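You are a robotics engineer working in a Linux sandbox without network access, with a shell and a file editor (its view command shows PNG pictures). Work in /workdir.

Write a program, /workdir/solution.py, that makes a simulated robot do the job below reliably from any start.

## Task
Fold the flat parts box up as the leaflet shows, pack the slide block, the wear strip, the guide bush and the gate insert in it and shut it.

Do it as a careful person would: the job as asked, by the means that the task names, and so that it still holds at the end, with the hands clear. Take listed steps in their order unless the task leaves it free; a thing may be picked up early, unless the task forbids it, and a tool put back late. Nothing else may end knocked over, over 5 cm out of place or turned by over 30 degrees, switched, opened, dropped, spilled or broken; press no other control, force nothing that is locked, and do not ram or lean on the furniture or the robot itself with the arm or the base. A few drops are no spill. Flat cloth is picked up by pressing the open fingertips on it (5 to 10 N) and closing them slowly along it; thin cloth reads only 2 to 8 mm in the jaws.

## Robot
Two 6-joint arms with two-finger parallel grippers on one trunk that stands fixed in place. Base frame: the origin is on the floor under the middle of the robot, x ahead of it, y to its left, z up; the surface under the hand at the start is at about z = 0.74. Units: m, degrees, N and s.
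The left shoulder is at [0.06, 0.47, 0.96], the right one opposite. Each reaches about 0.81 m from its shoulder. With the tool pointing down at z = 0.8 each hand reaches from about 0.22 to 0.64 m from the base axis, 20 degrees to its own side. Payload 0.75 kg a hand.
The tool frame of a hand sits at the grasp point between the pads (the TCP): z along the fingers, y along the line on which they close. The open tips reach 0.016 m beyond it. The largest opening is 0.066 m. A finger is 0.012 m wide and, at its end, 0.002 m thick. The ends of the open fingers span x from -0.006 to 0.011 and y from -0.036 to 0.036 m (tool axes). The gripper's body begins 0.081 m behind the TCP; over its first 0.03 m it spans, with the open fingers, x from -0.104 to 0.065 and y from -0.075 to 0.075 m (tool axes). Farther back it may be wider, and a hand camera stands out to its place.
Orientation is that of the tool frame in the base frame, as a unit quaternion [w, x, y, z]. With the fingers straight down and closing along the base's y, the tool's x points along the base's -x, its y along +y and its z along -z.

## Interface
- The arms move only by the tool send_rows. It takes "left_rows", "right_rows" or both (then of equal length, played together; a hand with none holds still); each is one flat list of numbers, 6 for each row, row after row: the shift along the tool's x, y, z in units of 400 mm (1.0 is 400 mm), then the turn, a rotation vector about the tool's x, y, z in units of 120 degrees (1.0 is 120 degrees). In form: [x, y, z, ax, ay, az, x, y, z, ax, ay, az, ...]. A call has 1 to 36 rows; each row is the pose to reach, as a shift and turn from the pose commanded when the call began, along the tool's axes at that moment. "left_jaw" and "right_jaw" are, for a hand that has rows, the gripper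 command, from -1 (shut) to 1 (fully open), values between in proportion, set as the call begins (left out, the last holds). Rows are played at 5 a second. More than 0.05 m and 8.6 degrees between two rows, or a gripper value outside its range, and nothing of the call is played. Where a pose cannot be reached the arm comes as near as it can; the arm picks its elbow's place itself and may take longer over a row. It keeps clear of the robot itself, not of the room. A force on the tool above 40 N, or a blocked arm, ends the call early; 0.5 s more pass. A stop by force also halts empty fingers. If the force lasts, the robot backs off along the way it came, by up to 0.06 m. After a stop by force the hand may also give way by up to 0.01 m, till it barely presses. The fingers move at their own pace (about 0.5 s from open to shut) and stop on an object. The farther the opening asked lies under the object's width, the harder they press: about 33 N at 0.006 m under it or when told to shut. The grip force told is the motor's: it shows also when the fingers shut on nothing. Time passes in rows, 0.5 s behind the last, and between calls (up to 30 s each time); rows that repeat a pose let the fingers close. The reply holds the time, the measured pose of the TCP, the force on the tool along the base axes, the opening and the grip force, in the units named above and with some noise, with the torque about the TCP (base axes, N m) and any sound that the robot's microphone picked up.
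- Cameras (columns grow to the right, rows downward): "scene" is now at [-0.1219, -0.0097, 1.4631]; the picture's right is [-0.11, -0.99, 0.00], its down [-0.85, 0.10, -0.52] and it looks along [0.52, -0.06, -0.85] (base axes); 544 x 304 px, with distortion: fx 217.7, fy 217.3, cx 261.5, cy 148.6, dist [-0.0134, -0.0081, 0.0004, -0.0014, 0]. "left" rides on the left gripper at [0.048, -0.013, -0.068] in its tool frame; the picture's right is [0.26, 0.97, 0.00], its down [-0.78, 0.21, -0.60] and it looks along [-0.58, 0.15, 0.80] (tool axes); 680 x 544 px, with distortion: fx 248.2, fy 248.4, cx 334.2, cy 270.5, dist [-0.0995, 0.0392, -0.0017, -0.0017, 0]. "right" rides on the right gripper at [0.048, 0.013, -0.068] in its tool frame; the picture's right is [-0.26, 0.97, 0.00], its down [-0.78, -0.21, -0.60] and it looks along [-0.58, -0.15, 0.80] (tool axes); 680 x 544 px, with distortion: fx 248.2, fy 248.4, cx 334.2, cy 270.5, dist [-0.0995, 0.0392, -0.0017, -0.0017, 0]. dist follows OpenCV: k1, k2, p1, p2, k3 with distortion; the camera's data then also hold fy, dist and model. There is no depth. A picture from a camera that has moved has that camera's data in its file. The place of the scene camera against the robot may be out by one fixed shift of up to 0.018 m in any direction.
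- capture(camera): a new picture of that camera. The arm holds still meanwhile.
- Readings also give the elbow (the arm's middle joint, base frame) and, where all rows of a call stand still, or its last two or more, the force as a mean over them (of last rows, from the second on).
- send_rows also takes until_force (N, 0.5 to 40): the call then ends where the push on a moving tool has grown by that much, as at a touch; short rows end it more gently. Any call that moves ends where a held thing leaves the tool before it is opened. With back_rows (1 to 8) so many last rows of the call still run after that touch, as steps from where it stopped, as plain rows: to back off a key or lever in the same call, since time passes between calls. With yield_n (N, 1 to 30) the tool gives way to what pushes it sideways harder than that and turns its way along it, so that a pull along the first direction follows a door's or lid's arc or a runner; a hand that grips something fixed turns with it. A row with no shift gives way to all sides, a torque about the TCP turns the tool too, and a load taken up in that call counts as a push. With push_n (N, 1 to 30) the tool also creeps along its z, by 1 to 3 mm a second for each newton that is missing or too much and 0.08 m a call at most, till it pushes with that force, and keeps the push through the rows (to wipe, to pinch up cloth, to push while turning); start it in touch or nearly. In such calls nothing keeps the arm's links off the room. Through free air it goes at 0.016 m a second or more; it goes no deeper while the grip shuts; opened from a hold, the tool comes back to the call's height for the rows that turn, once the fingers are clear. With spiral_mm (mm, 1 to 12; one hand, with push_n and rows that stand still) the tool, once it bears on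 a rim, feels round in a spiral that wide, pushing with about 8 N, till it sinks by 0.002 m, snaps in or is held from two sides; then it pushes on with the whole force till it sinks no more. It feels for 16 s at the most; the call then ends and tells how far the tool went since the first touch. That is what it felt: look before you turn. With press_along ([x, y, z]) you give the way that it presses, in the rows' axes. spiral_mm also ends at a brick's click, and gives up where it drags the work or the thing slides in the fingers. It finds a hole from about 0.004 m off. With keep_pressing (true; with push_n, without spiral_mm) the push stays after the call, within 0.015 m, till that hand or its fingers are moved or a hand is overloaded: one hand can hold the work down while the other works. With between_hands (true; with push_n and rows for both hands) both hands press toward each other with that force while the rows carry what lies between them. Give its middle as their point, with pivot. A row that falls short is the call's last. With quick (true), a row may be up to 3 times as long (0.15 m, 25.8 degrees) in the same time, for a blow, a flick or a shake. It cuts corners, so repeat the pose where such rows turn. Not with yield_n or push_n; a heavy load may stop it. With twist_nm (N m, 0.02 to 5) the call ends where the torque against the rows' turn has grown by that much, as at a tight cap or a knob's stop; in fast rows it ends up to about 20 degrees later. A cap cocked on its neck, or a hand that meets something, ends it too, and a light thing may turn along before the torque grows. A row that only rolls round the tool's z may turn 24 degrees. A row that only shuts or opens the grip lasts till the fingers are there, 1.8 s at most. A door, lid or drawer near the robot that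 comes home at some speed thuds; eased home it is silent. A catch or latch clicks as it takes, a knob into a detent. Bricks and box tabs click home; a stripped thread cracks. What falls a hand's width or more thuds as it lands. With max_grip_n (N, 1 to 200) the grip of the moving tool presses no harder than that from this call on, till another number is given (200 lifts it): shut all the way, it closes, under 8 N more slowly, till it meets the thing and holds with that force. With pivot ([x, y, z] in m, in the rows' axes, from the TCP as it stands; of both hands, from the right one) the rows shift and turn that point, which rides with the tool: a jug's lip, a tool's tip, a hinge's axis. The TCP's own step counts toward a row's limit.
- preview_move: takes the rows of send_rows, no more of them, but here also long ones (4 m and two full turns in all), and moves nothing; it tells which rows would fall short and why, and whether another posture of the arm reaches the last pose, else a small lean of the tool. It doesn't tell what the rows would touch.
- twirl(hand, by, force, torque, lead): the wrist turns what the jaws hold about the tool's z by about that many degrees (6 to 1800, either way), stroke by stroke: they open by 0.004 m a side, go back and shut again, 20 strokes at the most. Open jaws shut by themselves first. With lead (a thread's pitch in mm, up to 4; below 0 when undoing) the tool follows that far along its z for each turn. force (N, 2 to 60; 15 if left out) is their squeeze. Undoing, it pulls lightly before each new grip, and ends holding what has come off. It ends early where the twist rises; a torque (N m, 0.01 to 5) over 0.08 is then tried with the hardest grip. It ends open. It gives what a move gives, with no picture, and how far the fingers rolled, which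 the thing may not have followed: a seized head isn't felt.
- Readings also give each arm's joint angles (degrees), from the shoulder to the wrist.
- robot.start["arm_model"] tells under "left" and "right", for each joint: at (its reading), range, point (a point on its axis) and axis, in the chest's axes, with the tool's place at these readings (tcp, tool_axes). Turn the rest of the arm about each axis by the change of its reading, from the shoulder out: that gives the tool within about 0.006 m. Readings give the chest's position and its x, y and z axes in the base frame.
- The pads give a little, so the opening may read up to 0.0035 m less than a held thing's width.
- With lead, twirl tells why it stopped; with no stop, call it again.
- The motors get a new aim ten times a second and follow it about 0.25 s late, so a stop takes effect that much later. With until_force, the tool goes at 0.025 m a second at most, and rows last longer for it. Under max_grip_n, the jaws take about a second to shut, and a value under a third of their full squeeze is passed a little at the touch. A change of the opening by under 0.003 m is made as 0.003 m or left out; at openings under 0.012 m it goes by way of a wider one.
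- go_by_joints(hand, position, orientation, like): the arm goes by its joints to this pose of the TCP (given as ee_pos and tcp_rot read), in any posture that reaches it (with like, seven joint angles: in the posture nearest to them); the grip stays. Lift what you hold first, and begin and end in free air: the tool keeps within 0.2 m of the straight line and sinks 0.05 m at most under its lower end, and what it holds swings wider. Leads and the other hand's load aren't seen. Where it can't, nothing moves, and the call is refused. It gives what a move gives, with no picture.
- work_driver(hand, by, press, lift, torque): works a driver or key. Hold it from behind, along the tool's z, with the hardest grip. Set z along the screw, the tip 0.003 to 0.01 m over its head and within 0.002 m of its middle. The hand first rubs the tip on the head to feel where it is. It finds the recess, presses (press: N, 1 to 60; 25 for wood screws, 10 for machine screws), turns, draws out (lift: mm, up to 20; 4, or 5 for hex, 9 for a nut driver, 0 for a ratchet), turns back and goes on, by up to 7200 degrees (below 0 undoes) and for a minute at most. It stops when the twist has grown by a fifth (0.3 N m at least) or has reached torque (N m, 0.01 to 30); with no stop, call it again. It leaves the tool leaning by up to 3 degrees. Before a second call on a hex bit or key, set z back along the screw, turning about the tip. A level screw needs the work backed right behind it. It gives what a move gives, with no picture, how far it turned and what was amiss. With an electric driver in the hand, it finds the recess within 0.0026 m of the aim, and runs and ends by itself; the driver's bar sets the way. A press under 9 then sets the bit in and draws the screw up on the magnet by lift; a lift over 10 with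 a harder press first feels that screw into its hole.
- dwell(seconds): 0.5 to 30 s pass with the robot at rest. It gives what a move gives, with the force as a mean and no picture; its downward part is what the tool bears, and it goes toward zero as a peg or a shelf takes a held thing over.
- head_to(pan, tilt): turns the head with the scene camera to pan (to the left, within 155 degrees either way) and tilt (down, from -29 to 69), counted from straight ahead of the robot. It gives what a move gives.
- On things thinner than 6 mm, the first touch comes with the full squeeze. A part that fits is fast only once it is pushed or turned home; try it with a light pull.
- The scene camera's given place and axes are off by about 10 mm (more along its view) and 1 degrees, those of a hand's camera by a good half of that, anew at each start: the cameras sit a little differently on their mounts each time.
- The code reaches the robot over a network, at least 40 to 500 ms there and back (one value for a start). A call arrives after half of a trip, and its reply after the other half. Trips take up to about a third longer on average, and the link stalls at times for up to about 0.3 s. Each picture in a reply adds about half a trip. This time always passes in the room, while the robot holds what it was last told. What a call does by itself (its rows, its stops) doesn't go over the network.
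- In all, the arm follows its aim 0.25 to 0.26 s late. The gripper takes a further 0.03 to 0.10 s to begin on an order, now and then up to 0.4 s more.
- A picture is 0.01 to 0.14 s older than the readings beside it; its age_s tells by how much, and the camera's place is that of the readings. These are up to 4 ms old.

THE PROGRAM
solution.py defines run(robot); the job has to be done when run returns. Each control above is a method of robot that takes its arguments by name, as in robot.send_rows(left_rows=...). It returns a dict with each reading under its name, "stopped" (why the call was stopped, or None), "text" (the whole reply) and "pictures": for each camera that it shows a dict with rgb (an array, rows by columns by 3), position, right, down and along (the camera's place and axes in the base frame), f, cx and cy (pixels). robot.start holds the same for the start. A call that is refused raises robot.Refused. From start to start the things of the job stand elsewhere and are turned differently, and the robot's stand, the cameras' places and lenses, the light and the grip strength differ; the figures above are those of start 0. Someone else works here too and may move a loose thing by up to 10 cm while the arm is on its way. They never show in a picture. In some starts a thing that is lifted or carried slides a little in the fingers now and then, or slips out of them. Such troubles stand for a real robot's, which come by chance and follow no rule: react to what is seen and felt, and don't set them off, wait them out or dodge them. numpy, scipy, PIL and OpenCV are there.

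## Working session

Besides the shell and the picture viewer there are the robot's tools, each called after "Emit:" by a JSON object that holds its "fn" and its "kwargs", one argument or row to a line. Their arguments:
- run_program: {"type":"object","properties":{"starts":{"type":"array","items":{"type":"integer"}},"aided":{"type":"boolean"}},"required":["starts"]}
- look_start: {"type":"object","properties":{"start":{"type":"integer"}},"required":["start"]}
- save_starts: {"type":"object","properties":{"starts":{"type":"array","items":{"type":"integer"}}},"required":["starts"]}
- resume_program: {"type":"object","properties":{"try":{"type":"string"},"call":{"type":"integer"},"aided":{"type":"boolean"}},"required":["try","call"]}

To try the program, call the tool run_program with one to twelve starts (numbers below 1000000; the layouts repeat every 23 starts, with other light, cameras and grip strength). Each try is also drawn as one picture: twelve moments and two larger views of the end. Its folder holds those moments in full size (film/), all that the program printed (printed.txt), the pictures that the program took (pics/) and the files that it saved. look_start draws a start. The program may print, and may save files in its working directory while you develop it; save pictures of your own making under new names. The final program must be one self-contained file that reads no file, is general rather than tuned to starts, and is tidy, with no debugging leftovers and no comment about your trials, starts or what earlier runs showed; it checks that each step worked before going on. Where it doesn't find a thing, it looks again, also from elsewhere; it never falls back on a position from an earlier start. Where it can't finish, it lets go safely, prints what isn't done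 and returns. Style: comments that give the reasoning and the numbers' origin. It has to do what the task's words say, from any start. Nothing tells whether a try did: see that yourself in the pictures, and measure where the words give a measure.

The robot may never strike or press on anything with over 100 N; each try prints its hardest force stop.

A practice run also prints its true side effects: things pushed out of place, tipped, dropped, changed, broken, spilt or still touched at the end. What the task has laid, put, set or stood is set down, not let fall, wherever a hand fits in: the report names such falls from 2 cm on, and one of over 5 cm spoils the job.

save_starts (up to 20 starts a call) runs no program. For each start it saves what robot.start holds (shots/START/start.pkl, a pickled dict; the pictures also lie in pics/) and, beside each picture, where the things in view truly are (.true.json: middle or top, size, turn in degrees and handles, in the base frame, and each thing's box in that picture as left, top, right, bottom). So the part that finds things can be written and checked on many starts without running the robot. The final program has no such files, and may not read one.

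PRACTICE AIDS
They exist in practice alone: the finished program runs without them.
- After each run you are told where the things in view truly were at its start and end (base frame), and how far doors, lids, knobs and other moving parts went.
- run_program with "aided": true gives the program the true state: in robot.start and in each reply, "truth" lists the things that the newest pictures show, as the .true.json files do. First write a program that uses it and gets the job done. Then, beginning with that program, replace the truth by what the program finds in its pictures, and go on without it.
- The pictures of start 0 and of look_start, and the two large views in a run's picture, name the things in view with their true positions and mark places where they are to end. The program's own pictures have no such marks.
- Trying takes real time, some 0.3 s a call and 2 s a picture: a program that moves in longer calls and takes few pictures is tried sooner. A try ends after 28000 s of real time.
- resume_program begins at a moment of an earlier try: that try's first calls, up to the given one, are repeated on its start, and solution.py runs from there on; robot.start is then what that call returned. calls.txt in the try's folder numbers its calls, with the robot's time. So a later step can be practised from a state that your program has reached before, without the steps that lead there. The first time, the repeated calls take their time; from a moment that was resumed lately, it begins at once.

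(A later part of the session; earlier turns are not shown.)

```bash
cd /workdir; cat src/d_arm.py src/e_see.py
```

```text
# ---------------------------------------------------------------- the arms
# Link sizes and joint ranges follow from robot.start["arm_model"].
UPPER_ARM, ELBOW_SET, FOREARM, HAND = 0.3059, 11.31 * DEG, 0.300, 0.1997
RANGES = np.radians([[-175, 175], [-104, 70], [2, 178], [-175, 175], [-105, 126], [-175, 175]])
# Friction leaves each joint this far short of its aim, and gravity pulls it this far beyond it
# for each metre that the hand stands out from it (aim against reading, over free moves).
DEAD_BAND = np.radians([0.1, 0.75, 0.35, 0.17, 0.25, 0.17])
SAG = np.radians([0, 2.5, 1.7, 1.0, 1.0, 0])
# The servos' stiffness (N m a radian), from the readings while pressing on the table.
STIFFNESS = np.array([43, 265, 227, 10.4, 37, 10.4])
# The robot's own deck overhangs the table out to x = 0.15, and its arms will not go nearer.
DECK_EDGE = 0.15
OPEN = 66 * MM
FULL_GRIP = 200
LONGEST_ROW = (45 * MM, 8 * DEG)
# Middle of a fingertip's end in tool axes, the jaws shut; the end is 10 mm wide.
TIP = np.array([3.2, 0, 16]) * MM


def finger(side, opening=OPEN):
    """End of the inner face of the finger on the tool's +y (1) or -y (-1) side."""
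    return TIP + Y * side * opening / 2


def placed(point, R, at=TIP):
    """Tool pose with axes R that brings the tool point `at` to a point."""
    return pose(R, point - R @ at)


def raised(T, height):
    return pose(None, Z * height) @ T


def backed(T, distance):
    return T @ pose(None, -Z * distance)


def heading(angle):
    return np.array([np.cos(angle), np.sin(angle), 0])


def leaning(tilt, toward, y):
    """Tool axes with the hand leaning from upright toward a level direction."""
    return axes(-Z * np.cos(tilt) - unit(toward) * np.sin(tilt), y)


# Corners of the gripper's body and of the wrist behind it, from the robot's description.
BODY = np.array([(x, y, z) for x in (-0.104, 0.065) for y in (-0.075, 0.075) for z in (-0.081, -0.111)]
                + [(x, y, -HAND) for x in (-0.04, 0.04) for y in (-0.04, 0.04)])


def hand_balls(T, opening):
    """The hand as spheres (centres, radii): slide rail, brackets, wrist and the tapering fingers."""
    balls = [(0, y, -100, 26) for y in (-50, -25, 0, 25, 50)] + [(-50, 0, -110, 30), (-78, 0, -110, 30), (45, 0, -88, 25)]
    balls += [(0, 0, z, 40) for z in (-140, -180, -220)]
    balls += [(x, s * (opening / MM / 2 + r), z, r) for s in (1, -1)
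              for x, z, r in ((3, 10, 4), (2, -5, 8), (0, -25, 13), (0, -50, 18), (0, -70, 20))]
    balls = np.array(balls) * MM
    return carry(T, balls[:, :3]), balls[:, 3]


def clearance(T, opening, points):
    centres, radii = hand_balls(T, opening)
    return (np.linalg.norm(centres[:, None] - points, axis=2) - radii[:, None]).min()


class Push:
    """A tool pose in which the tool point `at` also presses with a force (N, base axes)."""

    def __init__(self, T, force=(0, 0, 0), at=TIP):
        self.T, self.force, self.at = T, np.asarray(force, float), at


def between(A, B, share):
    return pose(A[:3, :3] @ turn(share * rotvec_of(A[:3, :3].T @ B[:3, :3])), A[:3, 3] + share * (B[:3, 3] - A[:3, 3]))


def apart(A, B):
    return np.linalg.norm(A[:3, 3] - B[:3, 3]), np.linalg.norm(rotvec_of(A[:3, :3].T @ B[:3, :3]))


def line(A, B, step=10 * MM):
    """Poses from just after A to B, a step (or 0.6 degrees for each of its mm) apart."""
    shift, angle = apart(A, B)
    n = int(max(shift / step, angle / min(7 * DEG, step * 10)) + 0.999) or 1
    return [between(A, B, k / n) for k in range(1, n + 1)]


class Arm:
    """One arm: its kinematics, what calibration found, and what it was last told."""

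    def __init__(self, name):
        self.name = name
        self.side = 1 if name == "left" else -1
        self.shoulder = np.array([0.06, 0.47 * self.side, 0.96])
        g = self.side
        view = np.column_stack([[0.256 * g, 0.9667, 0], [-0.7757, 0.2055 * g, -0.5968], [-0.577, 0.1526 * g, 0.8024]])
        self.mount = pose(Rotation.from_matrix(view).as_matrix(), [0.0475, -0.0127 * g, -0.0673])
        self.zero_errors = np.zeros(6)   # true joint angles less their readings
        self.mount_error = np.zeros(6)
        self.lead = np.zeros(6)          # how far the aim is set ahead, against friction
        self.trim = np.zeros(6)
        self.told = self.goal = self.aim = self.aim_joints = self.joints = self.read_pose = self.force = self.width = None

    def forward(self, q):
        g = -self.side
        R = turn(Z * g * q[0])
        elbow = self.shoulder + R @ turn(Y * (q[1] + ELBOW_SET)) @ Z * UPPER_ARM
        R = R @ turn(Y * (q[1] + q[2]))
        wrist = elbow + R[:, 2] * FOREARM
        R = R @ turn(Z * g * q[3]) @ turn(Y * q[4]) @ turn(Z * g * q[5])
        return pose(R, wrist + R[:, 2] * HAND)

    def jacobian(self, q, at):
        """Shift of a tool point (rows 0 to 2) and turn of the tool (3 to 5) for each joint."""
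        T = self.forward(q)
        moved = [self.forward(q + 1e-4 * e) for e in np.eye(6)]
        return np.column_stack([np.r_[carry(M, at) - carry(T, at), rotvec_of(M[:3, :3] @ T[:3, :3].T)] for M in moved]) / 1e-4

    def give(self, push, direction):
        """How far (m) a newton along a direction moves the pressing point against the servos."""
        return np.sum((direction @ self.jacobian(self.solve(push.T), push.at)[:3]) ** 2 / STIFFNESS)

    def solve(self, T):
        """True joint angles for a tool pose, elbow up and wrist bent down; None if out of reach."""
        g = -self.side
        w = T[:3, 3] - T[:3, 2] * HAND - self.shoulder
        d = np.linalg.norm(w)
        if not 0.1 < d < UPPER_ARM + FOREARM - 0.2 * MM:
            return None
        heading, pitch = np.arctan2(w[1], w[0]), np.arctan2(np.hypot(w[0], w[1]), w[2])
        q2 = pitch - np.arccos((UPPER_ARM ** 2 + d * d - FOREARM ** 2) / (2 * UPPER_ARM * d)) - ELBOW_SET
        q3 = pitch + np.arccos((FOREARM ** 2 + d * d - UPPER_ARM ** 2) / (2 * FOREARM * d)) - q2
        M = (turn(Z * heading) @ turn(Y * (q2 + q3))).T @ T[:3, :3]
        return np.array([g * heading, q2, q3, g * np.arctan2(M[1, 2], M[0, 2]), np.arccos(np.clip(M[2, 2], -1, 1)),
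                         g * np.arctan2(M[2, 1], -M[2, 0])])

    def ease(self, T):
        """How far (radians) a pose keeps from the joints' stops, the stretched elbow and wrist, and the deck."""
        q = self.solve(T)
        if q is None:
            return -1.0
        q = q - self.zero_errors
        return min((q - RANGES[:, 0]).min(), (RANGES[:, 1] - q).min(), q[2] - 22 * DEG, q[4] - 8 * DEG,
                   (carry(T, BODY)[:, 0].min() - DECK_EDGE + 10 * MM) * DEG / (2 * MM))

    def path_ease(self, path):
        """The least ease along a path; none if a joint would have to flip on the way."""
        ease = min(self.ease(T) for T in path)
        if ease > 0 and np.abs(np.diff([self.solve(T) for T in path], axis=0)).max() > 150 * DEG:
            return -1.0
        return ease

    def read(self, reply):
        w, x, y, z = reply[self.name + "_tcp_rot"]
        self.read_pose = pose(Rotation.from_quat([x, y, z, w]).as_matrix(), reply[self.name + "_ee_pos"])
        self.joints = np.radians(np.delete(reply[self.name + "_joint angles"], 2))
        self.force = np.array(reply.get(self.name + "_mean force", reply[self.name + "_force"]))
        self.width = reply[self.name + "_width"]

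    def corrected(self, joints, read_pose, zero_errors):
        return self.forward(joints + zero_errors) @ inverse(self.forward(joints)) @ read_pose

    @property
    def tool(self):
        """Where the tool truly is."""
        return self.corrected(self.joints, self.read_pose, self.zero_errors)

    @property
    def camera(self):
        return self.tool @ self.mount @ nudge(self.mount_error)

    def lag(self, at=TIP):
        """From where a tool point is to where it was sent."""
        return carry(self.aim, at) - carry(self.tool, at)

    def restart(self):
        """After a stop the robot counts rows from where the hand stands."""
        self.told, self.aim, self.aim_joints = self.read_pose, self.tool, self.joints + self.zero_errors
        self.goal, self.lead, self.trim = Push(self.aim), np.zeros(6), np.zeros(6)

    def order_for(self, goal):
        """The pose to ask for so that the tool, coming from its last aim, truly gets to a pose or Push."""
        self.goal = goal if isinstance(goal, Push) else Push(goal)
        T = self.goal.T
        q = self.solve(T)
        if q is None:
            raise Mishap(f"the {self.name} hand cannot reach {np.round(T[:3, 3], 3)}")
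        if self.aim_joints is not None:
            self.lead = np.clip(self.lead + 4 * (q - self.aim_joints), -DEAD_BAND, DEAD_BAND)
        self.aim, self.aim_joints = T, q
        levers = -self.jacobian(q, -0.09 * Z)[2]
        strain = self.goal.force @ self.jacobian(q, self.goal.at)[:3] / STIFFNESS
        # Pressing down takes the arm's weight off its joints, and with it part of their friction.
        lead = self.lead * np.clip(1 + self.goal.force[2] / 40, 0.5, 1)
        return self.forward(q - self.zero_errors - SAG * levers + strain + lead + self.trim)

    def correct(self, at):
        """Shift the joints' aims by what the readings still lack; a degree counts as a millimetre."""
        tool = self.tool
        weights = np.r_[[1 / MM] * 3, [1 / DEG] * 3]
        J = self.jacobian(self.aim_joints, at) * weights[:, None]
        miss = np.r_[carry(self.aim, at) - carry(tool, at), rotvec_of(self.aim[:3, :3] @ tool[:3, :3].T)] * weights
        lack = np.linalg.solve(J.T @ J + np.eye(6) / DEG ** 2, J.T @ miss)
        off = np.abs(lack) * np.linalg.norm(J, axis=0) > 0.4
        pulling = self.lead * np.sign(lack) > 0.5 * DEAD_BAND
        self.trim = np.clip(self.trim + lack * (off & pulling), -1.5 * DEG, 1.5 * DEG)
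        self.lead = np.where(off & ~pulling, DEAD_BAND * np.sign(lack), self.lead)


class Hands:
    """Sends the moves of both arms and keeps their readings."""

    def __init__(self, robot):
        self.robot = robot
        self.left, self.right = self.arms = Arm("left"), Arm("right")
        self.clicks = 0
        self.take(robot.start)
        for arm in self.arms:
            arm.restart()

    def take(self, reply):
        self.reply = reply
        self.clicks += reply["text"].count("click")
        for arm in self.arms:
            arm.read(reply)

    def send(self, control, arm, **call):
        try:
            self.take(control(**call))
            trouble = self.reply["stopped"] or ("out of reach" in self.reply["text"] and "out of reach")
            if trouble: log('   STOP', news(self.reply))  #DBG
        except self.robot.Refused as refusal:
            trouble = f"refused: {refusal}"
        if trouble:
            for each in self.arms:
                if each is arm or f"{each.name} hand" in self.reply["text"]:
                    each.restart()
            raise Mishap(trouble)

    def go(self, arm, T):
        """Travel through free air, by the joints."""
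        arm.trim = np.zeros(6)
        arm.told = arm.order_for(T)
        x, y, z, w = Rotation.from_matrix(arm.told[:3, :3]).as_quat()
        self.send(self.robot.go_by_joints, arm, hand=arm.name, position=arm.told[:3, 3].tolist(), orientation=[w, x, y, z],
                  like=np.insert(np.degrees(arm.aim_joints), 2, 0).tolist())

    def play(self, arm, path, jaw=None, **options):
        """Play tool poses or Pushes at five a second; the jaws get their new opening as the first begins."""
        orders = [arm.told]
        try:
            for goal in path:
                last, new = orders[-1], arm.order_for(goal)
                n = 1 + int(max(np.divide(apart(last, new), LONGEST_ROW)))
                orders += [between(last, new, (i + 1) / n) for i in range(n)]
        except Mishap:
            arm.restart()
            raise
        if jaw is not None:
            options[arm.name + "_jaw"] = float(np.clip(2 * jaw / OPEN - 1, -1, 1))
        for first in range(1, len(orders), 36):
            steps = [inverse(arm.told) @ order for order in orders[first:first + 36]]
            arm.told = orders[first + len(steps) - 1]
            options[arm.name + "_rows"] = [float(r) for T in steps for r in (*T[:3, 3] / 0.4, *rotvec_of(T[:3, :3]) / (120 * DEG))]
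            self.send(self.robot.send_rows, arm, **options)

    def move(self, arm, *poses, step=10 * MM, **options):
        """Straight lines through the poses."""
        path = [arm.aim]
        for T in poses:
            path += line(path[-1], T, step)
        self.play(arm, path[1:], **options)

    def set_jaws(self, arm, opening, squeeze=FULL_GRIP):
        self.play(arm, [arm.goal], opening, max_grip_n=squeeze)

    def settle(self, arm, at=TIP, within=1.2 * MM):
        """In free air: work off what friction has left of the last move."""
        for _ in range(4):
            if np.linalg.norm(arm.lag(at)) < within:
                break
            arm.correct(at)
            self.play(arm, [arm.aim])

    def look(self, arm):
        """A picture from a hand; opening the jaws clears the view and lets the arm come to rest."""
        self.set_jaws(arm, OPEN)
        view = View(self.robot.capture(camera=arm.name)["pictures"][arm.name])
        view.camera = arm.camera
        keep(self, view, arm.name)  #DBG
        return view
# ---------------------------------------------------------------- finding and following the box
GRID = 4 * MM
MAP_X, MAP_Y = np.arange(0.0, 0.95, GRID), np.arange(-0.8, 0.5, GRID)


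def top_view(view, image, height=TABLE):
    """An image of a view laid onto a level plane (rows along x, columns along y), and where it is valid."""
    gx, gy = np.meshgrid(MAP_X, MAP_Y, indexing="ij")
    pixels = view.project(np.stack([gx, gy, 0 * gx + height], -1))
    u = pixels.astype(np.float32)
    return cv2.remap(image, u[..., 0], u[..., 1], cv2.INTER_LINEAR), view.shows(pixels)


def paleness(view):
    """Top view of how much less yellow than the table's wood each place is: 0 wood, 1 card."""
    rgb, valid = top_view(view, view.rgb.astype(np.float32))
    tint = np.log((rgb[..., 2] + 5) / (rgb[..., 0] + 5))
    middle = valid & (np.abs(MAP_X - 0.48) < 0.2)[:, None] & (np.abs(MAP_Y + 0.2) < 0.35)
    wood, card = np.percentile(tint[middle], [20, 85])
    return (tint - wood) / (card - wood), rgb, valid


def shadows(box, eye):
    """The panels' outlines as they fall on the table seen from a point."""
    poses = box.panel_poses()
    corners = [carry(poses[name], np.insert(piece, 2, 0, 1) * MM) for name in PANELS for piece in PANELS[name][3]]
    return [(eye + (c - eye) * (TABLE - eye[2]) / (c[:, 2:] - eye[2]))[:, :2] for c in corners]


def filled(outlines, origin, shape):
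    """Outlines filled on a grid of map cells whose first lies at the origin."""
    image = np.zeros(shape, np.uint8)
    for outline in outlines:
        cv2.fillPoly(image, [np.round((outline - origin)[:, ::-1] / GRID * 16).astype(np.int32)], 1, shift=4)
    return image


def search_box(view, box, bench=None):
    """Search a scene picture for the place where the box's outline holds most card, and a band round it least."""
    pale, rgb, valid = paleness(view)
    bright = rgb[..., 2] > 0.62 * np.percentile(rgb[..., 2][valid], 97)
    evidence = (np.where(bright, np.clip(4 * (pale - 0.5), -1, 1), -1) * valid).astype(np.float32)
    # The leaflet at the table's far side and the kit board are as pale as the card.
    evidence[MAP_X > FAR_LIMIT + 0.05] = -1
    if bench is not None:
        evidence[valid & (bench.distance < -15 * MM)] = -0.5
    best, band = (-np.inf,), np.ones((11, 11), np.uint8)
    for change in np.radians(np.arange(-180, 180, 3)):
        outlines = shadows(box.changed(shift=(0, 0, change)), view.camera[:3, 3])
        inside = filled(outlines, np.array([box.x, box.y]) - 90 * GRID, (181, 181))
        template = 2.0 * inside - cv2.dilate(inside, band)
        template[cv2.erode(inside, band) > 0] = 0.3
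        fit = cv2.filter2D(evidence, -1, template.astype(np.float32), borderType=cv2.BORDER_CONSTANT)
        i, j = np.unravel_index(fit.argmax(), fit.shape)
        best = max(best, (fit[i, j] / np.abs(template).sum(), MAP_X[i], MAP_Y[j], box.yaw + change))
    log('   search %.2f' % best[0])  #DBG
    return Box(*best[1:], box.folds) if best[0] > 0.2 else None


def align_camera(view, box, slack, spread):
    """Correct a view's camera so that the box's borders fit; returns how many do, and the covariance.

    A coarse search over shifts of up to `slack` on the table comes first, as the blank has many
    parallel edges that a local fit could confuse."""
    outline = Outline(view, box)
    if len(outline.local) < 40:
        return 0, None

    def contrast(shift):
        return border_score(view, outline, view.project(carry(box.changed(shift=shift).frame, outline.local)), 4)

    shifts = np.arange(-slack, slack + MM, 5 * MM)
    turns = np.arange(-slack, slack + MM, 15 * MM) * 3.5
    shift = max(((dx, dy, da) for dx in shifts for dy in shifts for da in turns), key=contrast)
    view.camera = box.frame @ inverse(box.changed(shift=shift).frame) @ view.camera
    poses, camera, x = box.panel_poses(), view.camera, np.zeros(6)
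    for reach in (16, 10, 6, 4, 3, 2):
        outline = Outline(view, box)
        outline.snap(reach)
        for _ in range(3):
            weights = 1 / np.hypot(1, outline.misfit(poses, camera @ nudge(x)) * 3 / reach)
            x, covariance = least_squares(
                lambda x: np.r_[outline.misfit(poses, camera @ nudge(x)) * weights, x[:3] / spread, x[3:] / (3 * spread)], x, 1)
        view.camera = camera @ nudge(x)
    return np.mean(outline.found & (np.abs(outline.offset) < 1)), covariance


def finger_edges():
    """Points on the three straight borders that each open fingertip shows its hand's camera."""
    edges = []
    for s in (1, -1):
        near, far = finger(s) + 4.9 * MM * X, finger(s) - 5 * MM * X
        inner, outer = np.array([-0.34, 0.09 * s, -1]) * MM, np.array([0.23, 0.37 * s, -1]) * MM
        back = near + 1.6 * MM * s * Y
        edges += [(near - 2 * MM * X, far + 2 * MM * X), (far + 3 * inner, far + 38 * inner), (back + 2 * outer, back + 20 * outer)]
    return np.array([np.linspace(a, b, 12) for a, b in edges]) + 0.3 * MM * Z


class FingerPicture:
    """The black fingers against the brightest background that any of a hand's pictures had."""

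    def __init__(self, arm, views):
        self.arm, self.view, self.points = arm, views[0], finger_edges()
        self.image = cv2.GaussianBlur(np.max([v.rgb.mean(2) for v in views], 0), (0, 0), 0.7)
        shifts = np.stack(np.meshgrid(*[np.arange(-n, n + 1, 2) * MM for n in (12, 12, 30)]), -1).reshape(-1, 3)
        self.mount_error = np.r_[max(shifts, key=self.contrast), 0, 0, 0]
        for reach in (6, 3):
            pixels, self.normals = self.borders(self.mount_error)
            steps = np.arange(-reach, reach + 0.1, 0.25)
            level = self.view.sample(self.image, pixels[:, :, None] + steps[:, None] * self.normals[:, :, None])
            self.targets = pixels + steps[2:-2][np.abs(level[..., 4:] - level[..., :-4]).argmax(-1)][..., None] * self.normals
            self.trust = 1
            for _ in range(2):
                self.mount_error, _ = least_squares(lambda x: np.r_[self.misfit(x), x / MOUNT_SPREAD], self.mount_error, 2)
                self.trust = 1 / np.hypot(1, self.misfit(self.mount_error) / self.trust)

    def borders(self, mount_error):
        pixels = self.view.project(self.points, self.arm.mount @ nudge(mount_error))
        along = pixels[:, -1:] - pixels[:, :1]
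        return pixels, along[..., ::-1] * [1, -1] / np.linalg.norm(along, axis=-1, keepdims=True)

    def contrast(self, shift):
        pixels, normals = self.borders(np.r_[shift, 0, 0, 0])
        return np.abs(self.view.sample(self.image, pixels + 4 * normals) - self.view.sample(self.image, pixels - 4 * normals)).sum()

    def misfit(self, mount_error):
        return np.sum((self.borders(mount_error)[0] - self.targets) * self.normals, -1).ravel() * self.trust


# How far the joints' zeros and a camera's seat may be out: the robot's description gives 2 to 6
# degrees at the hand, and about 6 mm (more along the view) and 0.6 degrees at the mount.
ZERO_SPREAD = np.radians([1.2, 1.2, 1.2, 3, 3, 3])
MOUNT_SPREAD = np.r_[4 * MM, 4 * MM, 10 * MM, [0.7 * DEG] * 3]


class Sighting:
    """A hand camera's pose as the flat blank showed it, beside the readings of that moment."""

    def __init__(self, arm, view, box, covariance):
        self.arm, self.joints, self.read_pose = arm, arm.joints, arm.read_pose
        self.camera_in_box = inverse(box.frame) @ view.camera
        spread = 4 * covariance + np.diag([0.4 * MM] * 3 + [0.12 * DEG] * 3) ** 2
        self.weights = np.linalg.inv(np.linalg.cholesky(spread))

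    def misfit(self, box, errors):
        tool = self.arm.corrected(self.joints, self.read_pose, errors[:6])
        miss = inverse(box.frame @ self.camera_in_box) @ tool @ self.arm.mount @ nudge(errors[6:])
        return self.weights @ np.r_[miss[:3, 3], rotvec_of(miss[:3, :3])]


def adjust(arms, box, sightings, fingers):
    """Fit the joints' zeros, the cameras' seats and the blank's place to all sightings at once."""
    spread = np.r_[0.05, 0.05, 0.2, np.tile(np.r_[ZERO_SPREAD, MOUNT_SPREAD], len(arms))]

    def misfits(x):
        errors, moved = dict(zip(arms, x[3:].reshape(-1, 12))), box.changed(shift=x[:3])
        return [s.misfit(moved, errors[s.arm]) for s in sightings] + [f.misfit(errors[f.arm][6:]) for f in fingers]

    x = np.concatenate([np.zeros(3)] + [np.r_[arm.zero_errors, arm.mount_error] for arm in arms])
    trust = np.ones(len(sightings) + len(fingers))
    for _ in range(3):
        x, _ = least_squares(lambda x: np.concatenate([x / spread] + [m * w for m, w in zip(misfits(x), trust)]), x, 1)
        trust = [1 / np.hypot(1, np.sqrt(np.mean(m ** 2)) / 2) for m in misfits(x)]
    for arm, errors in zip(arms, x[3:].reshape(-1, 12)):
        arm.zero_errors, arm.mount_error = errors[:6], errors[6:]
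    return box.changed(shift=x[:3])
```

```bash
cd /workdir; cat src/f_survey.py src/g_follow.py src/h_bench.py src/m_shut.py
```

```text
# ---------------------------------------------------------------- looking round and calibrating
DOWN = axes(-Z, Y)
PARK = {"left": placed([0.30, 0.33, 1.03], DOWN), "right": placed([0.31, -0.42, 1.03], DOWN)}
# Beyond this the upright leaflet may stand; no hand needs to go so far.
FAR_LIMIT = 0.64


def aimed(arm, target, R, distance, offset):
    """Tool pose whose camera has the target in the upper half of its picture, `offset` from the tool's z.

    The fingers hide much of the lower half."""
    return placed(target - R @ turn(-Y * offset) @ Z * distance, R, arm.mount[:3, 3])


def good_viewpoint(arm, T, height):
    corners = carry(T, np.vstack([BODY, TIP]))
    if arm.ease(T) < 10 * DEG or corners[:, 2].min() < TABLE + height or corners[:, 0].max() > FAR_LIMIT:
        return False
    q = arm.solve(T)
    return abs(q[3]) < 65 * DEG and abs(q[5]) < 140 * DEG


def overview(arm, target, along, distance, earlier):
    """A near-by pose that looks down on the target, the picture's width along a direction, from elsewhere than before."""
    def merit(T):
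        parallax = min([np.linalg.norm((T @ arm.mount)[:2, 3] - view.camera[:2, 3]) for view in earlier] + [0.12])
        return parallax / 0.02 - 12 * (1 + T[2, 2]) - np.abs(arm.solve(T) - arm.aim_joints).max() - 6 * (1 - abs((T @ arm.mount)[:3, 0] @ along))

    away = (target - arm.shoulder) * [1, 1, 0]
    target = np.clip(target - unit(away) * max(np.linalg.norm(away) - 0.62, 0), [NEAR_LIMIT, -1, 0], [FAR_LIMIT - 0.05, 1, 1])
    choice = [aimed(arm, target, leaning(tilt * DEG, heading(azimuth), heading(roll)), distance, 12 * DEG)
              for tilt in (0, 15, 30) for azimuth in np.radians(np.arange(0, 360, 45 if tilt else 360))
              for roll in np.radians(np.arange(0, 360, 20))]
    choice = [T for T in choice if good_viewpoint(arm, T, 0.16)]
    if not choice:
        raise GiveUp(f"the {arm.name} hand finds no place to look from")
    return max(choice, key=merit)


def viewpoints(arm, target, count):
    """Tool poses whose camera sees the target, chosen to differ as much as they can in every joint."""
    choice = []
    for tilt, distance in ((0, 0.3), (25, 0.24), (45, 0.24), (55, 0.3)):
        for azimuth in np.radians(np.arange(0, 360, 30 if tilt else 360)):
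            for roll in np.radians(np.arange(0, 360, 30)):
                T = aimed(arm, target, leaning(tilt * DEG, heading(azimuth), heading(roll)), distance, 20 * DEG)
                if good_viewpoint(arm, T, 0.085):
                    choice.append((arm.solve(T) * [3, 3, 2, 1, 1.5, 0.5], T))
    if len(choice) < count:
        raise GiveUp(f"the {arm.name} hand finds no place to look at the box from")
    chosen = [max(choice, key=lambda c: c[1][2, 3] - c[1][2, 2])]
    while len(chosen) < count:
        chosen.append(max(choice, key=lambda c: min(np.linalg.norm(c[0] - d[0]) for d in chosen)))
    route = [chosen.pop(0)]
    while chosen:
        route.append(chosen.pop(int(np.argmin([np.abs(c[0] - route[-1][0]).max() for c in chosen]))))
    return [T for _, T in route]


def calibrate(hands, box):
    """Use the flat blank as a target to find where hands and cameras truly are; returns the blank's place."""
    sightings, fingers = [], []
    for arm in hands.arms:
        arm.zero_errors, arm.mount_error = np.zeros(6), np.zeros(6)
    for arm in (hands.right, hands.left):
        target = carry(box.frame, [0, 0.02, 0])
        home = (arm.shoulder - target) * [1, 1, 0]
        target += unit(home) * max(np.linalg.norm(home) - 0.64, 0)
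        views, used = [], 0
        for T in viewpoints(arm, target, 9):
            hands.go(arm, T)
            views.append(hands.look(arm))
            fit, covariance = align_camera(views[-1], box, (75, 45, 30, 15)[min(used, 3)] * MM, 20 * MM)
            log('%.2f' % fit, end=' ')  #DBG
            if fit > 0.75:
                used += 1
                sightings.append(Sighting(arm, views[-1], box, covariance))
                box = adjust(hands.arms, box, sightings, fingers)
        if used < 5:
            raise Mishap(f"the {arm.name} hand's camera does not make out the flat box")
        fingers.append(FingerPicture(arm, views))
        box = adjust(hands.arms, box, sightings, fingers)
        log(arm.name, 'zero', arm.zero_errors / DEG, 'mount', arm.mount_error[:3] / MM, arm.mount_error[3:] / DEG, 'finger px %.2f' % np.abs(fingers[-1].misfit(arm.mount_error)).mean(), 'box %.1f %.1f %.2f' % (box.x / MM, box.y / MM, box.yaw / DEG))  #DBG
        hands.go(arm, PARK[arm.name])
    return box
def refine(views, box, free, reaches=(8, 5, 3, 2), panels=PANELS, unsure=()):
    """Fit the box's place and the named creases to the white borders in the views."""
    spread = np.r_[10 * MM, 10 * MM, 4 * DEG, [(8 if n in unsure else 2) * DEG for n in free],
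                   np.tile([0.7 * MM] * 3 + [0.25 * DEG] * 3, len(views))]
    x = np.zeros(len(spread))

    def unpack(x):
        folds = {name: box.folds[name] + change for name, change in zip(free, x[3:])}
        return box.changed(folds, x[:3]), [c @ nudge(n) for c, n in zip(cameras, x[3 + len(free):].reshape(-1, 6))]

    def misfits(x):
        moved, nudged = unpack(x)
        poses = moved.panel_poses()
        return np.concatenate([o.misfit(poses, c) for o, c in zip(outlines, nudged)])

    cameras = [view.camera for view in views]
    for reach in reaches:
        moved, nudged = unpack(x)
        outlines = [Outline(view, moved, camera, panels) for view, camera in zip(views, nudged)]
        for outline in outlines:
            outline.snap(reach)
        for _ in range(2):
            # Neighbouring border points share their errors, so each counts as a 2 px measurement.
            weights = 0.5 / np.hypot(1, misfits(x) * 3 / reach)
            x, covariance = least_squares(lambda x: np.r_[misfits(x) * weights, x / spread], x, 1)
    moved, _ = unpack(x)
    good = np.concatenate([o.found for o in outlines]) & (np.abs(misfits(x)) < 1.2)
    # A newest picture that disagrees with older ones means that the box has been moved in between.
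    newest = good[len(good) - len(outlines[-1].found):]
    moved.fit = min(good.mean(), newest.mean() + 0.15 if len(newest) > 40 else 1) if len(good) > 40 else 0.0
    moved.support = good.sum() - 1.5 * (~good).sum()
    moved.doubt = dict(zip(free, np.sqrt(np.diag(covariance))[3:]))
    moved.outlines = outlines  #DBG
    return moved


def border_score(view, outline, pixels, width):
    """Sum of the steps in brightness across supposed borders."""
    level = view.log_blue[width]
    step = view.sample(level, pixels - width * outline.normals) - view.sample(level, pixels + width * outline.normals)
    return np.sum(np.clip(step, -0.4, 0.4) * view.shows(pixels))


def follow(views, box, unsure, slack):
    """Find the box again near where it was; `unsure` gives ranges (degrees) for creases that may have changed much."""
    known = [n for n in PANELS if not any(n in family(name) for name in unsure)]
    outlines = [Outline(view, box, panels=known) for view in views]

    def place_score(shift):
        move = box.changed(shift=shift).frame @ inverse(box.frame)
        return sum(border_score(v, o, v.project(carry(move, o.points)), 4) for v, o in zip(views, outlines))

    shifts = np.arange(-slack, slack + MM, 4 * MM)
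    turns = np.arange(-slack, slack + MM, 5 * MM) * 6
    box = box.changed(shift=max(((dx, dy, da) for dx in shifts for dy in shifts for da in turns), key=place_score))
    box = refine(views, box, [], (8, 5, 3), panels=known)

    def likeliest(start, name, count):
        """The angles at which the panel's borders show best. Borders that should show and do not count against."""
        trials = [start.changed({name: angle * DEG}) for angle in range(unsure[name][0], unsure[name][1] + 1, 2)]
        outlines = [[Outline(view, trial, panels=family(name)) for view in views] for trial in trials]
        score = np.array([sum(border_score(o.view, o, o.pixels, 2) - 0.05 * len(o.pixels) for o in each) for each in outlines])
        peaks = [k for k in np.argsort(-score) if score[k] >= score[max(k - 2, 0):k + 3].max()]
        return [trials[k] for k in peaks[:count]]

    trials = [box]
    for name in unsure:
        trials = [trial for start in trials for trial in likeliest(start, name, 4 if len(trials) == 1 else 1)]
    free = [n for n in CREASES if n in unsure or abs(box.folds[n]) > 3 * DEG]
    return max((refine(views, trial, free, (4, 3, 2), unsure=unsure) for trial in trials), key=lambda fitted: fitted.support)
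# ---------------------------------------------------------------- room on the table, and moving the box about
# The deck hides the table nearer than this from the head, so no finger presses there.
NEAR_LIMIT = 0.27


class Bench:
    """Where the table is bare: wherever a scene picture showed wood, and under the blank."""

    def __init__(self, views, blank):
        under = filled(shadows(blank, Z * 10), np.array([MAP_X[0], MAP_Y[0]]), (len(MAP_X), len(MAP_Y)))
        bare = cv2.dilate(under, np.ones((7, 7), np.uint8))
        for view in views:
            pale, _, valid = paleness(view)
            bare |= valid & (pale < 0.45)
        bare = cv2.morphologyEx(bare, cv2.MORPH_CLOSE, np.ones((5, 5), np.uint8))
        hidden = MAP_X < NEAR_LIMIT + 0.02
        bare[hidden] = bare[hidden.sum()]
        bare[MAP_X < DECK_EDGE - 0.03] = 0
        self.distance = (cv2.distanceTransform(bare, cv2.DIST_L2, 5) - cv2.distanceTransform(1 - bare, cv2.DIST_L2, 5)) * GRID

    def room(self, outline, box):
        """The least distance from the box's outline (in its own axes) to anything else."""
        cells = (carry(box.frame, outline)[:, :2] - [MAP_X[0], MAP_Y[0]]) / GRID
        return map_coordinates(self.distance, cells.T, order=1, mode="nearest").min()

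    def stand(self, box, wanted, ease, drift, may_stay):
        """The place nearest the wanted one (x, y, yaw in degrees) where the box has room and the hands have ease.

        `drift` is how far the work will shove the box, in its own axes."""
        outline = Box(0, 0, 0, box.folds).rims()[::5]
        outline = np.vstack([outline, outline + drift])

        def cost(place):
            return np.hypot(place.x - wanted[0], place.y - wanted[1]) / (20 * MM) + abs(wrap(place.yaw - wanted[2] * DEG)) / (5 * DEG)

        steps = np.arange(-7, 8) * 15 * MM
        places = sorted((Box(wanted[0] + dx, wanted[1] + dy, (wanted[2] + da) * DEG, box.folds)
                         for dx in steps for dy in steps for da in range(-20, 21, 5) if wanted[0] + dx > NEAR_LIMIT + 0.02), key=cost)
        best, best_margin = None, -np.inf
        for place in ([box] if may_stay and abs(wrap(box.yaw - wanted[2] * DEG)) < 22 * DEG else []) + places:
            # Enough is 10 mm of room and 7 degrees of ease; a place that the box already has may have less.
            margin = self.room(outline, place) / (10 * MM) + 0.7 * (place is box)
            if margin > best_margin:
                margin = min(margin, ease(place) / (7 * DEG) + 0.3 * (place is box))
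                if margin >= 1:
                    return place
                if margin > best_margin:
                    best, best_margin = place, margin
        log('   tight stand %.2f' % best_margin)  #DBG
        return best

    def route(self, box, goal):
        """States that take the box to a place, by the half-way place that leaves most room on a short way."""
        outline = Box(0, 0, 0, box.folds).rims()[::5]
        enough = min(self.room(outline, box), self.room(outline, goal), 15 * MM)
        middle = blend(box, goal, 0.5)
        quarter = wrap(goal.yaw - box.yaw) / 4

        def states(shift, count):
            via = middle.changed(shift=shift)
            return [blend(a, b, k / count) for a, b in ((box, via), (via, goal)) for k in range(count)] + [goal]

        def merit(shift):
            room = min(self.room(outline, state) for state in states(shift, 4))
            return min(room, enough) - 0.05 * np.hypot(*shift[:2]) - 0.01 * abs(shift[2]) - (middle.x + shift[0] < NEAR_LIMIT + 0.02)

        steps = np.arange(-4, 5) * 25 * MM
        shift = max(((dx, dy, da * quarter) for dx in steps for dy in steps for da in (-1, 0, 1)), key=merit)
        length = np.hypot(goal.x - box.x, goal.y - box.y) / 2 + np.hypot(*shift[:2])
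        log('   route room %.0f of %.0f' % (min(self.room(outline, s) for s in states(shift, 4)) / MM, enough / MM))  #DBG
        return states(shift, int(max(length / (12 * MM), (2 * abs(quarter) + abs(shift[2])) / (4 * DEG))) + 1)
# ---------------------------------------------------------------- shutting the lid
class Lid:
    """One finger pushes the lid over from behind while the other tucks the flap in ahead of it.

    A state is the back wall's angle, the lid's, and how far the hand's lean lags behind the lid (degrees)."""
    PUSH = [(75, 12, 30), (89, 28, 50), (90, 55, 93)]
    DOWN = [(89, 78, 44), (89, 80, 70), (89, 84, 95), (89, 93, 92)]

    def __init__(self, hands, arm, box):
        self.hands, self.arm, self.box = hands, arm, box
        self.start = (box.folds["back"] / DEG, box.folds["lid"] / DEG, 15)
        self.ease, self.side = max((self.ease_with(side), side) for side in (1, -1))
        self.approach = self.behind(*self.start, 0, gap=14).T
        self.hover = raised(backed(self.approach, 55 * MM), 0.12)

    def ease_with(self, side):
        self.side = side
        return self.arm.path_ease([self.behind(*state, 0).T for state in [self.start] + self.PUSH + self.DOWN])

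    def behind(self, back, lid, lag, opening, gap=0, press=0):
        """The pushing fingertip on the lid's outer face, 32 mm from the flap."""
        panel = self.box.bent(back=back, lid=lid).panel_poses()["lid"]
        R = self.box.frame[:3, :3] @ turn(X * (back + lid - 90 - lag) * DEG) @ axes(-Z, self.side * Y)
        at = finger(self.side, opening)
        return Push(placed(carry(panel, crease_line("flap")[0] * Y - np.array([0, 32, gap]) * MM), R, at), panel[:3, 2] * press, at)

    def through(self, states, opening, **more):
        path = []
        for a, b in zip(np.array(states), np.array(states[1:])):
            n = int(abs(b[0] + b[1] - a[0] - a[1]) / 3.5 + abs(b[2] - a[2]) / 8) + 1
            path += [self.behind(*(a + (b - a) * (k + 1) / n), opening, **more) for k in range(n)]
        self.hands.play(self.arm, path)
        log('    ', peek(self.hands, self.arm), self.arm.lag() / MM)  #DBG

    def pinch(self, back, lid, flap):
        """One tip behind the lid and one outside the flap, and the opening that this takes."""
        poses = self.box.bent(back=back, lid=lid, flap=flap).panel_poses()
        crease = crease_line("flap")[0] * Y
        on_lid, on_flap = carry(poses["lid"], crease - Y * 32 * MM), carry(poses["flap"], crease + Y * 26 * MM)
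        across = on_lid - on_flap
        opening, R = np.linalg.norm(across), axes(np.cross(across, self.box.frame[:3, 0]), self.side * across)
        return placed(on_lid, R, finger(self.side, opening)), opening

    def push_over(self):
        hands, arm = self.hands, self.arm
        hands.move(arm, backed(self.approach, 55 * MM), step=20 * MM, jaw=0, max_grip_n=FULL_GRIP)
        hands.settle(arm)
        hands.move(arm, self.approach)
        self.through([self.start] + self.PUSH, 0, gap=2)
        for opening in np.array([15, 30, 45, 58]) * MM:
            hands.play(arm, [self.behind(*self.PUSH[-1], opening)], opening)
        hands.play(arm, [self.behind(90, 55, lag, opening) for lag in (87, 80, 73, 68)])
        hands.settle(arm, finger(self.side, opening))

    def tuck(self):
        """The flap rests wide open, so that its spring holds the shut lid; it is pinched in only to pass the wall."""
        hands, arm = self.hands, self.arm
        for lid, flap in ((57, 72), (59, 85), (61, 98), (63, 110)):
            goal, opening = self.pinch(89, lid, flap)
            hands.play(arm, [goal] * 2, opening)
            log('     pinch', peek(hands, arm), arm.lag() / MM, '%.1f' % (arm.width / MM))  #DBG
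        for lids in ((65, 67, 69), (71, 73, 75), (76, 77, 78)):
            hands.play(arm, [self.pinch(89, lid, 110)[0] for lid in lids])
            log('    ', peek(hands, arm), arm.lag() / MM, arm.force)  #DBG
            if arm.lag()[2] < -6 * MM:
                raise Mishap("the lid has come down on a wall")
        self.through(self.DOWN, opening, press=1)
        hands.play(arm, [self.behind(*self.DOWN[-1], opening, press=force) for force in (4, 6, 6)])
        hands.move(arm, raised(arm.aim, 30 * MM), step=4 * MM)
        hands.move(arm, raised(arm.aim, 70 * MM), step=20 * MM)
```

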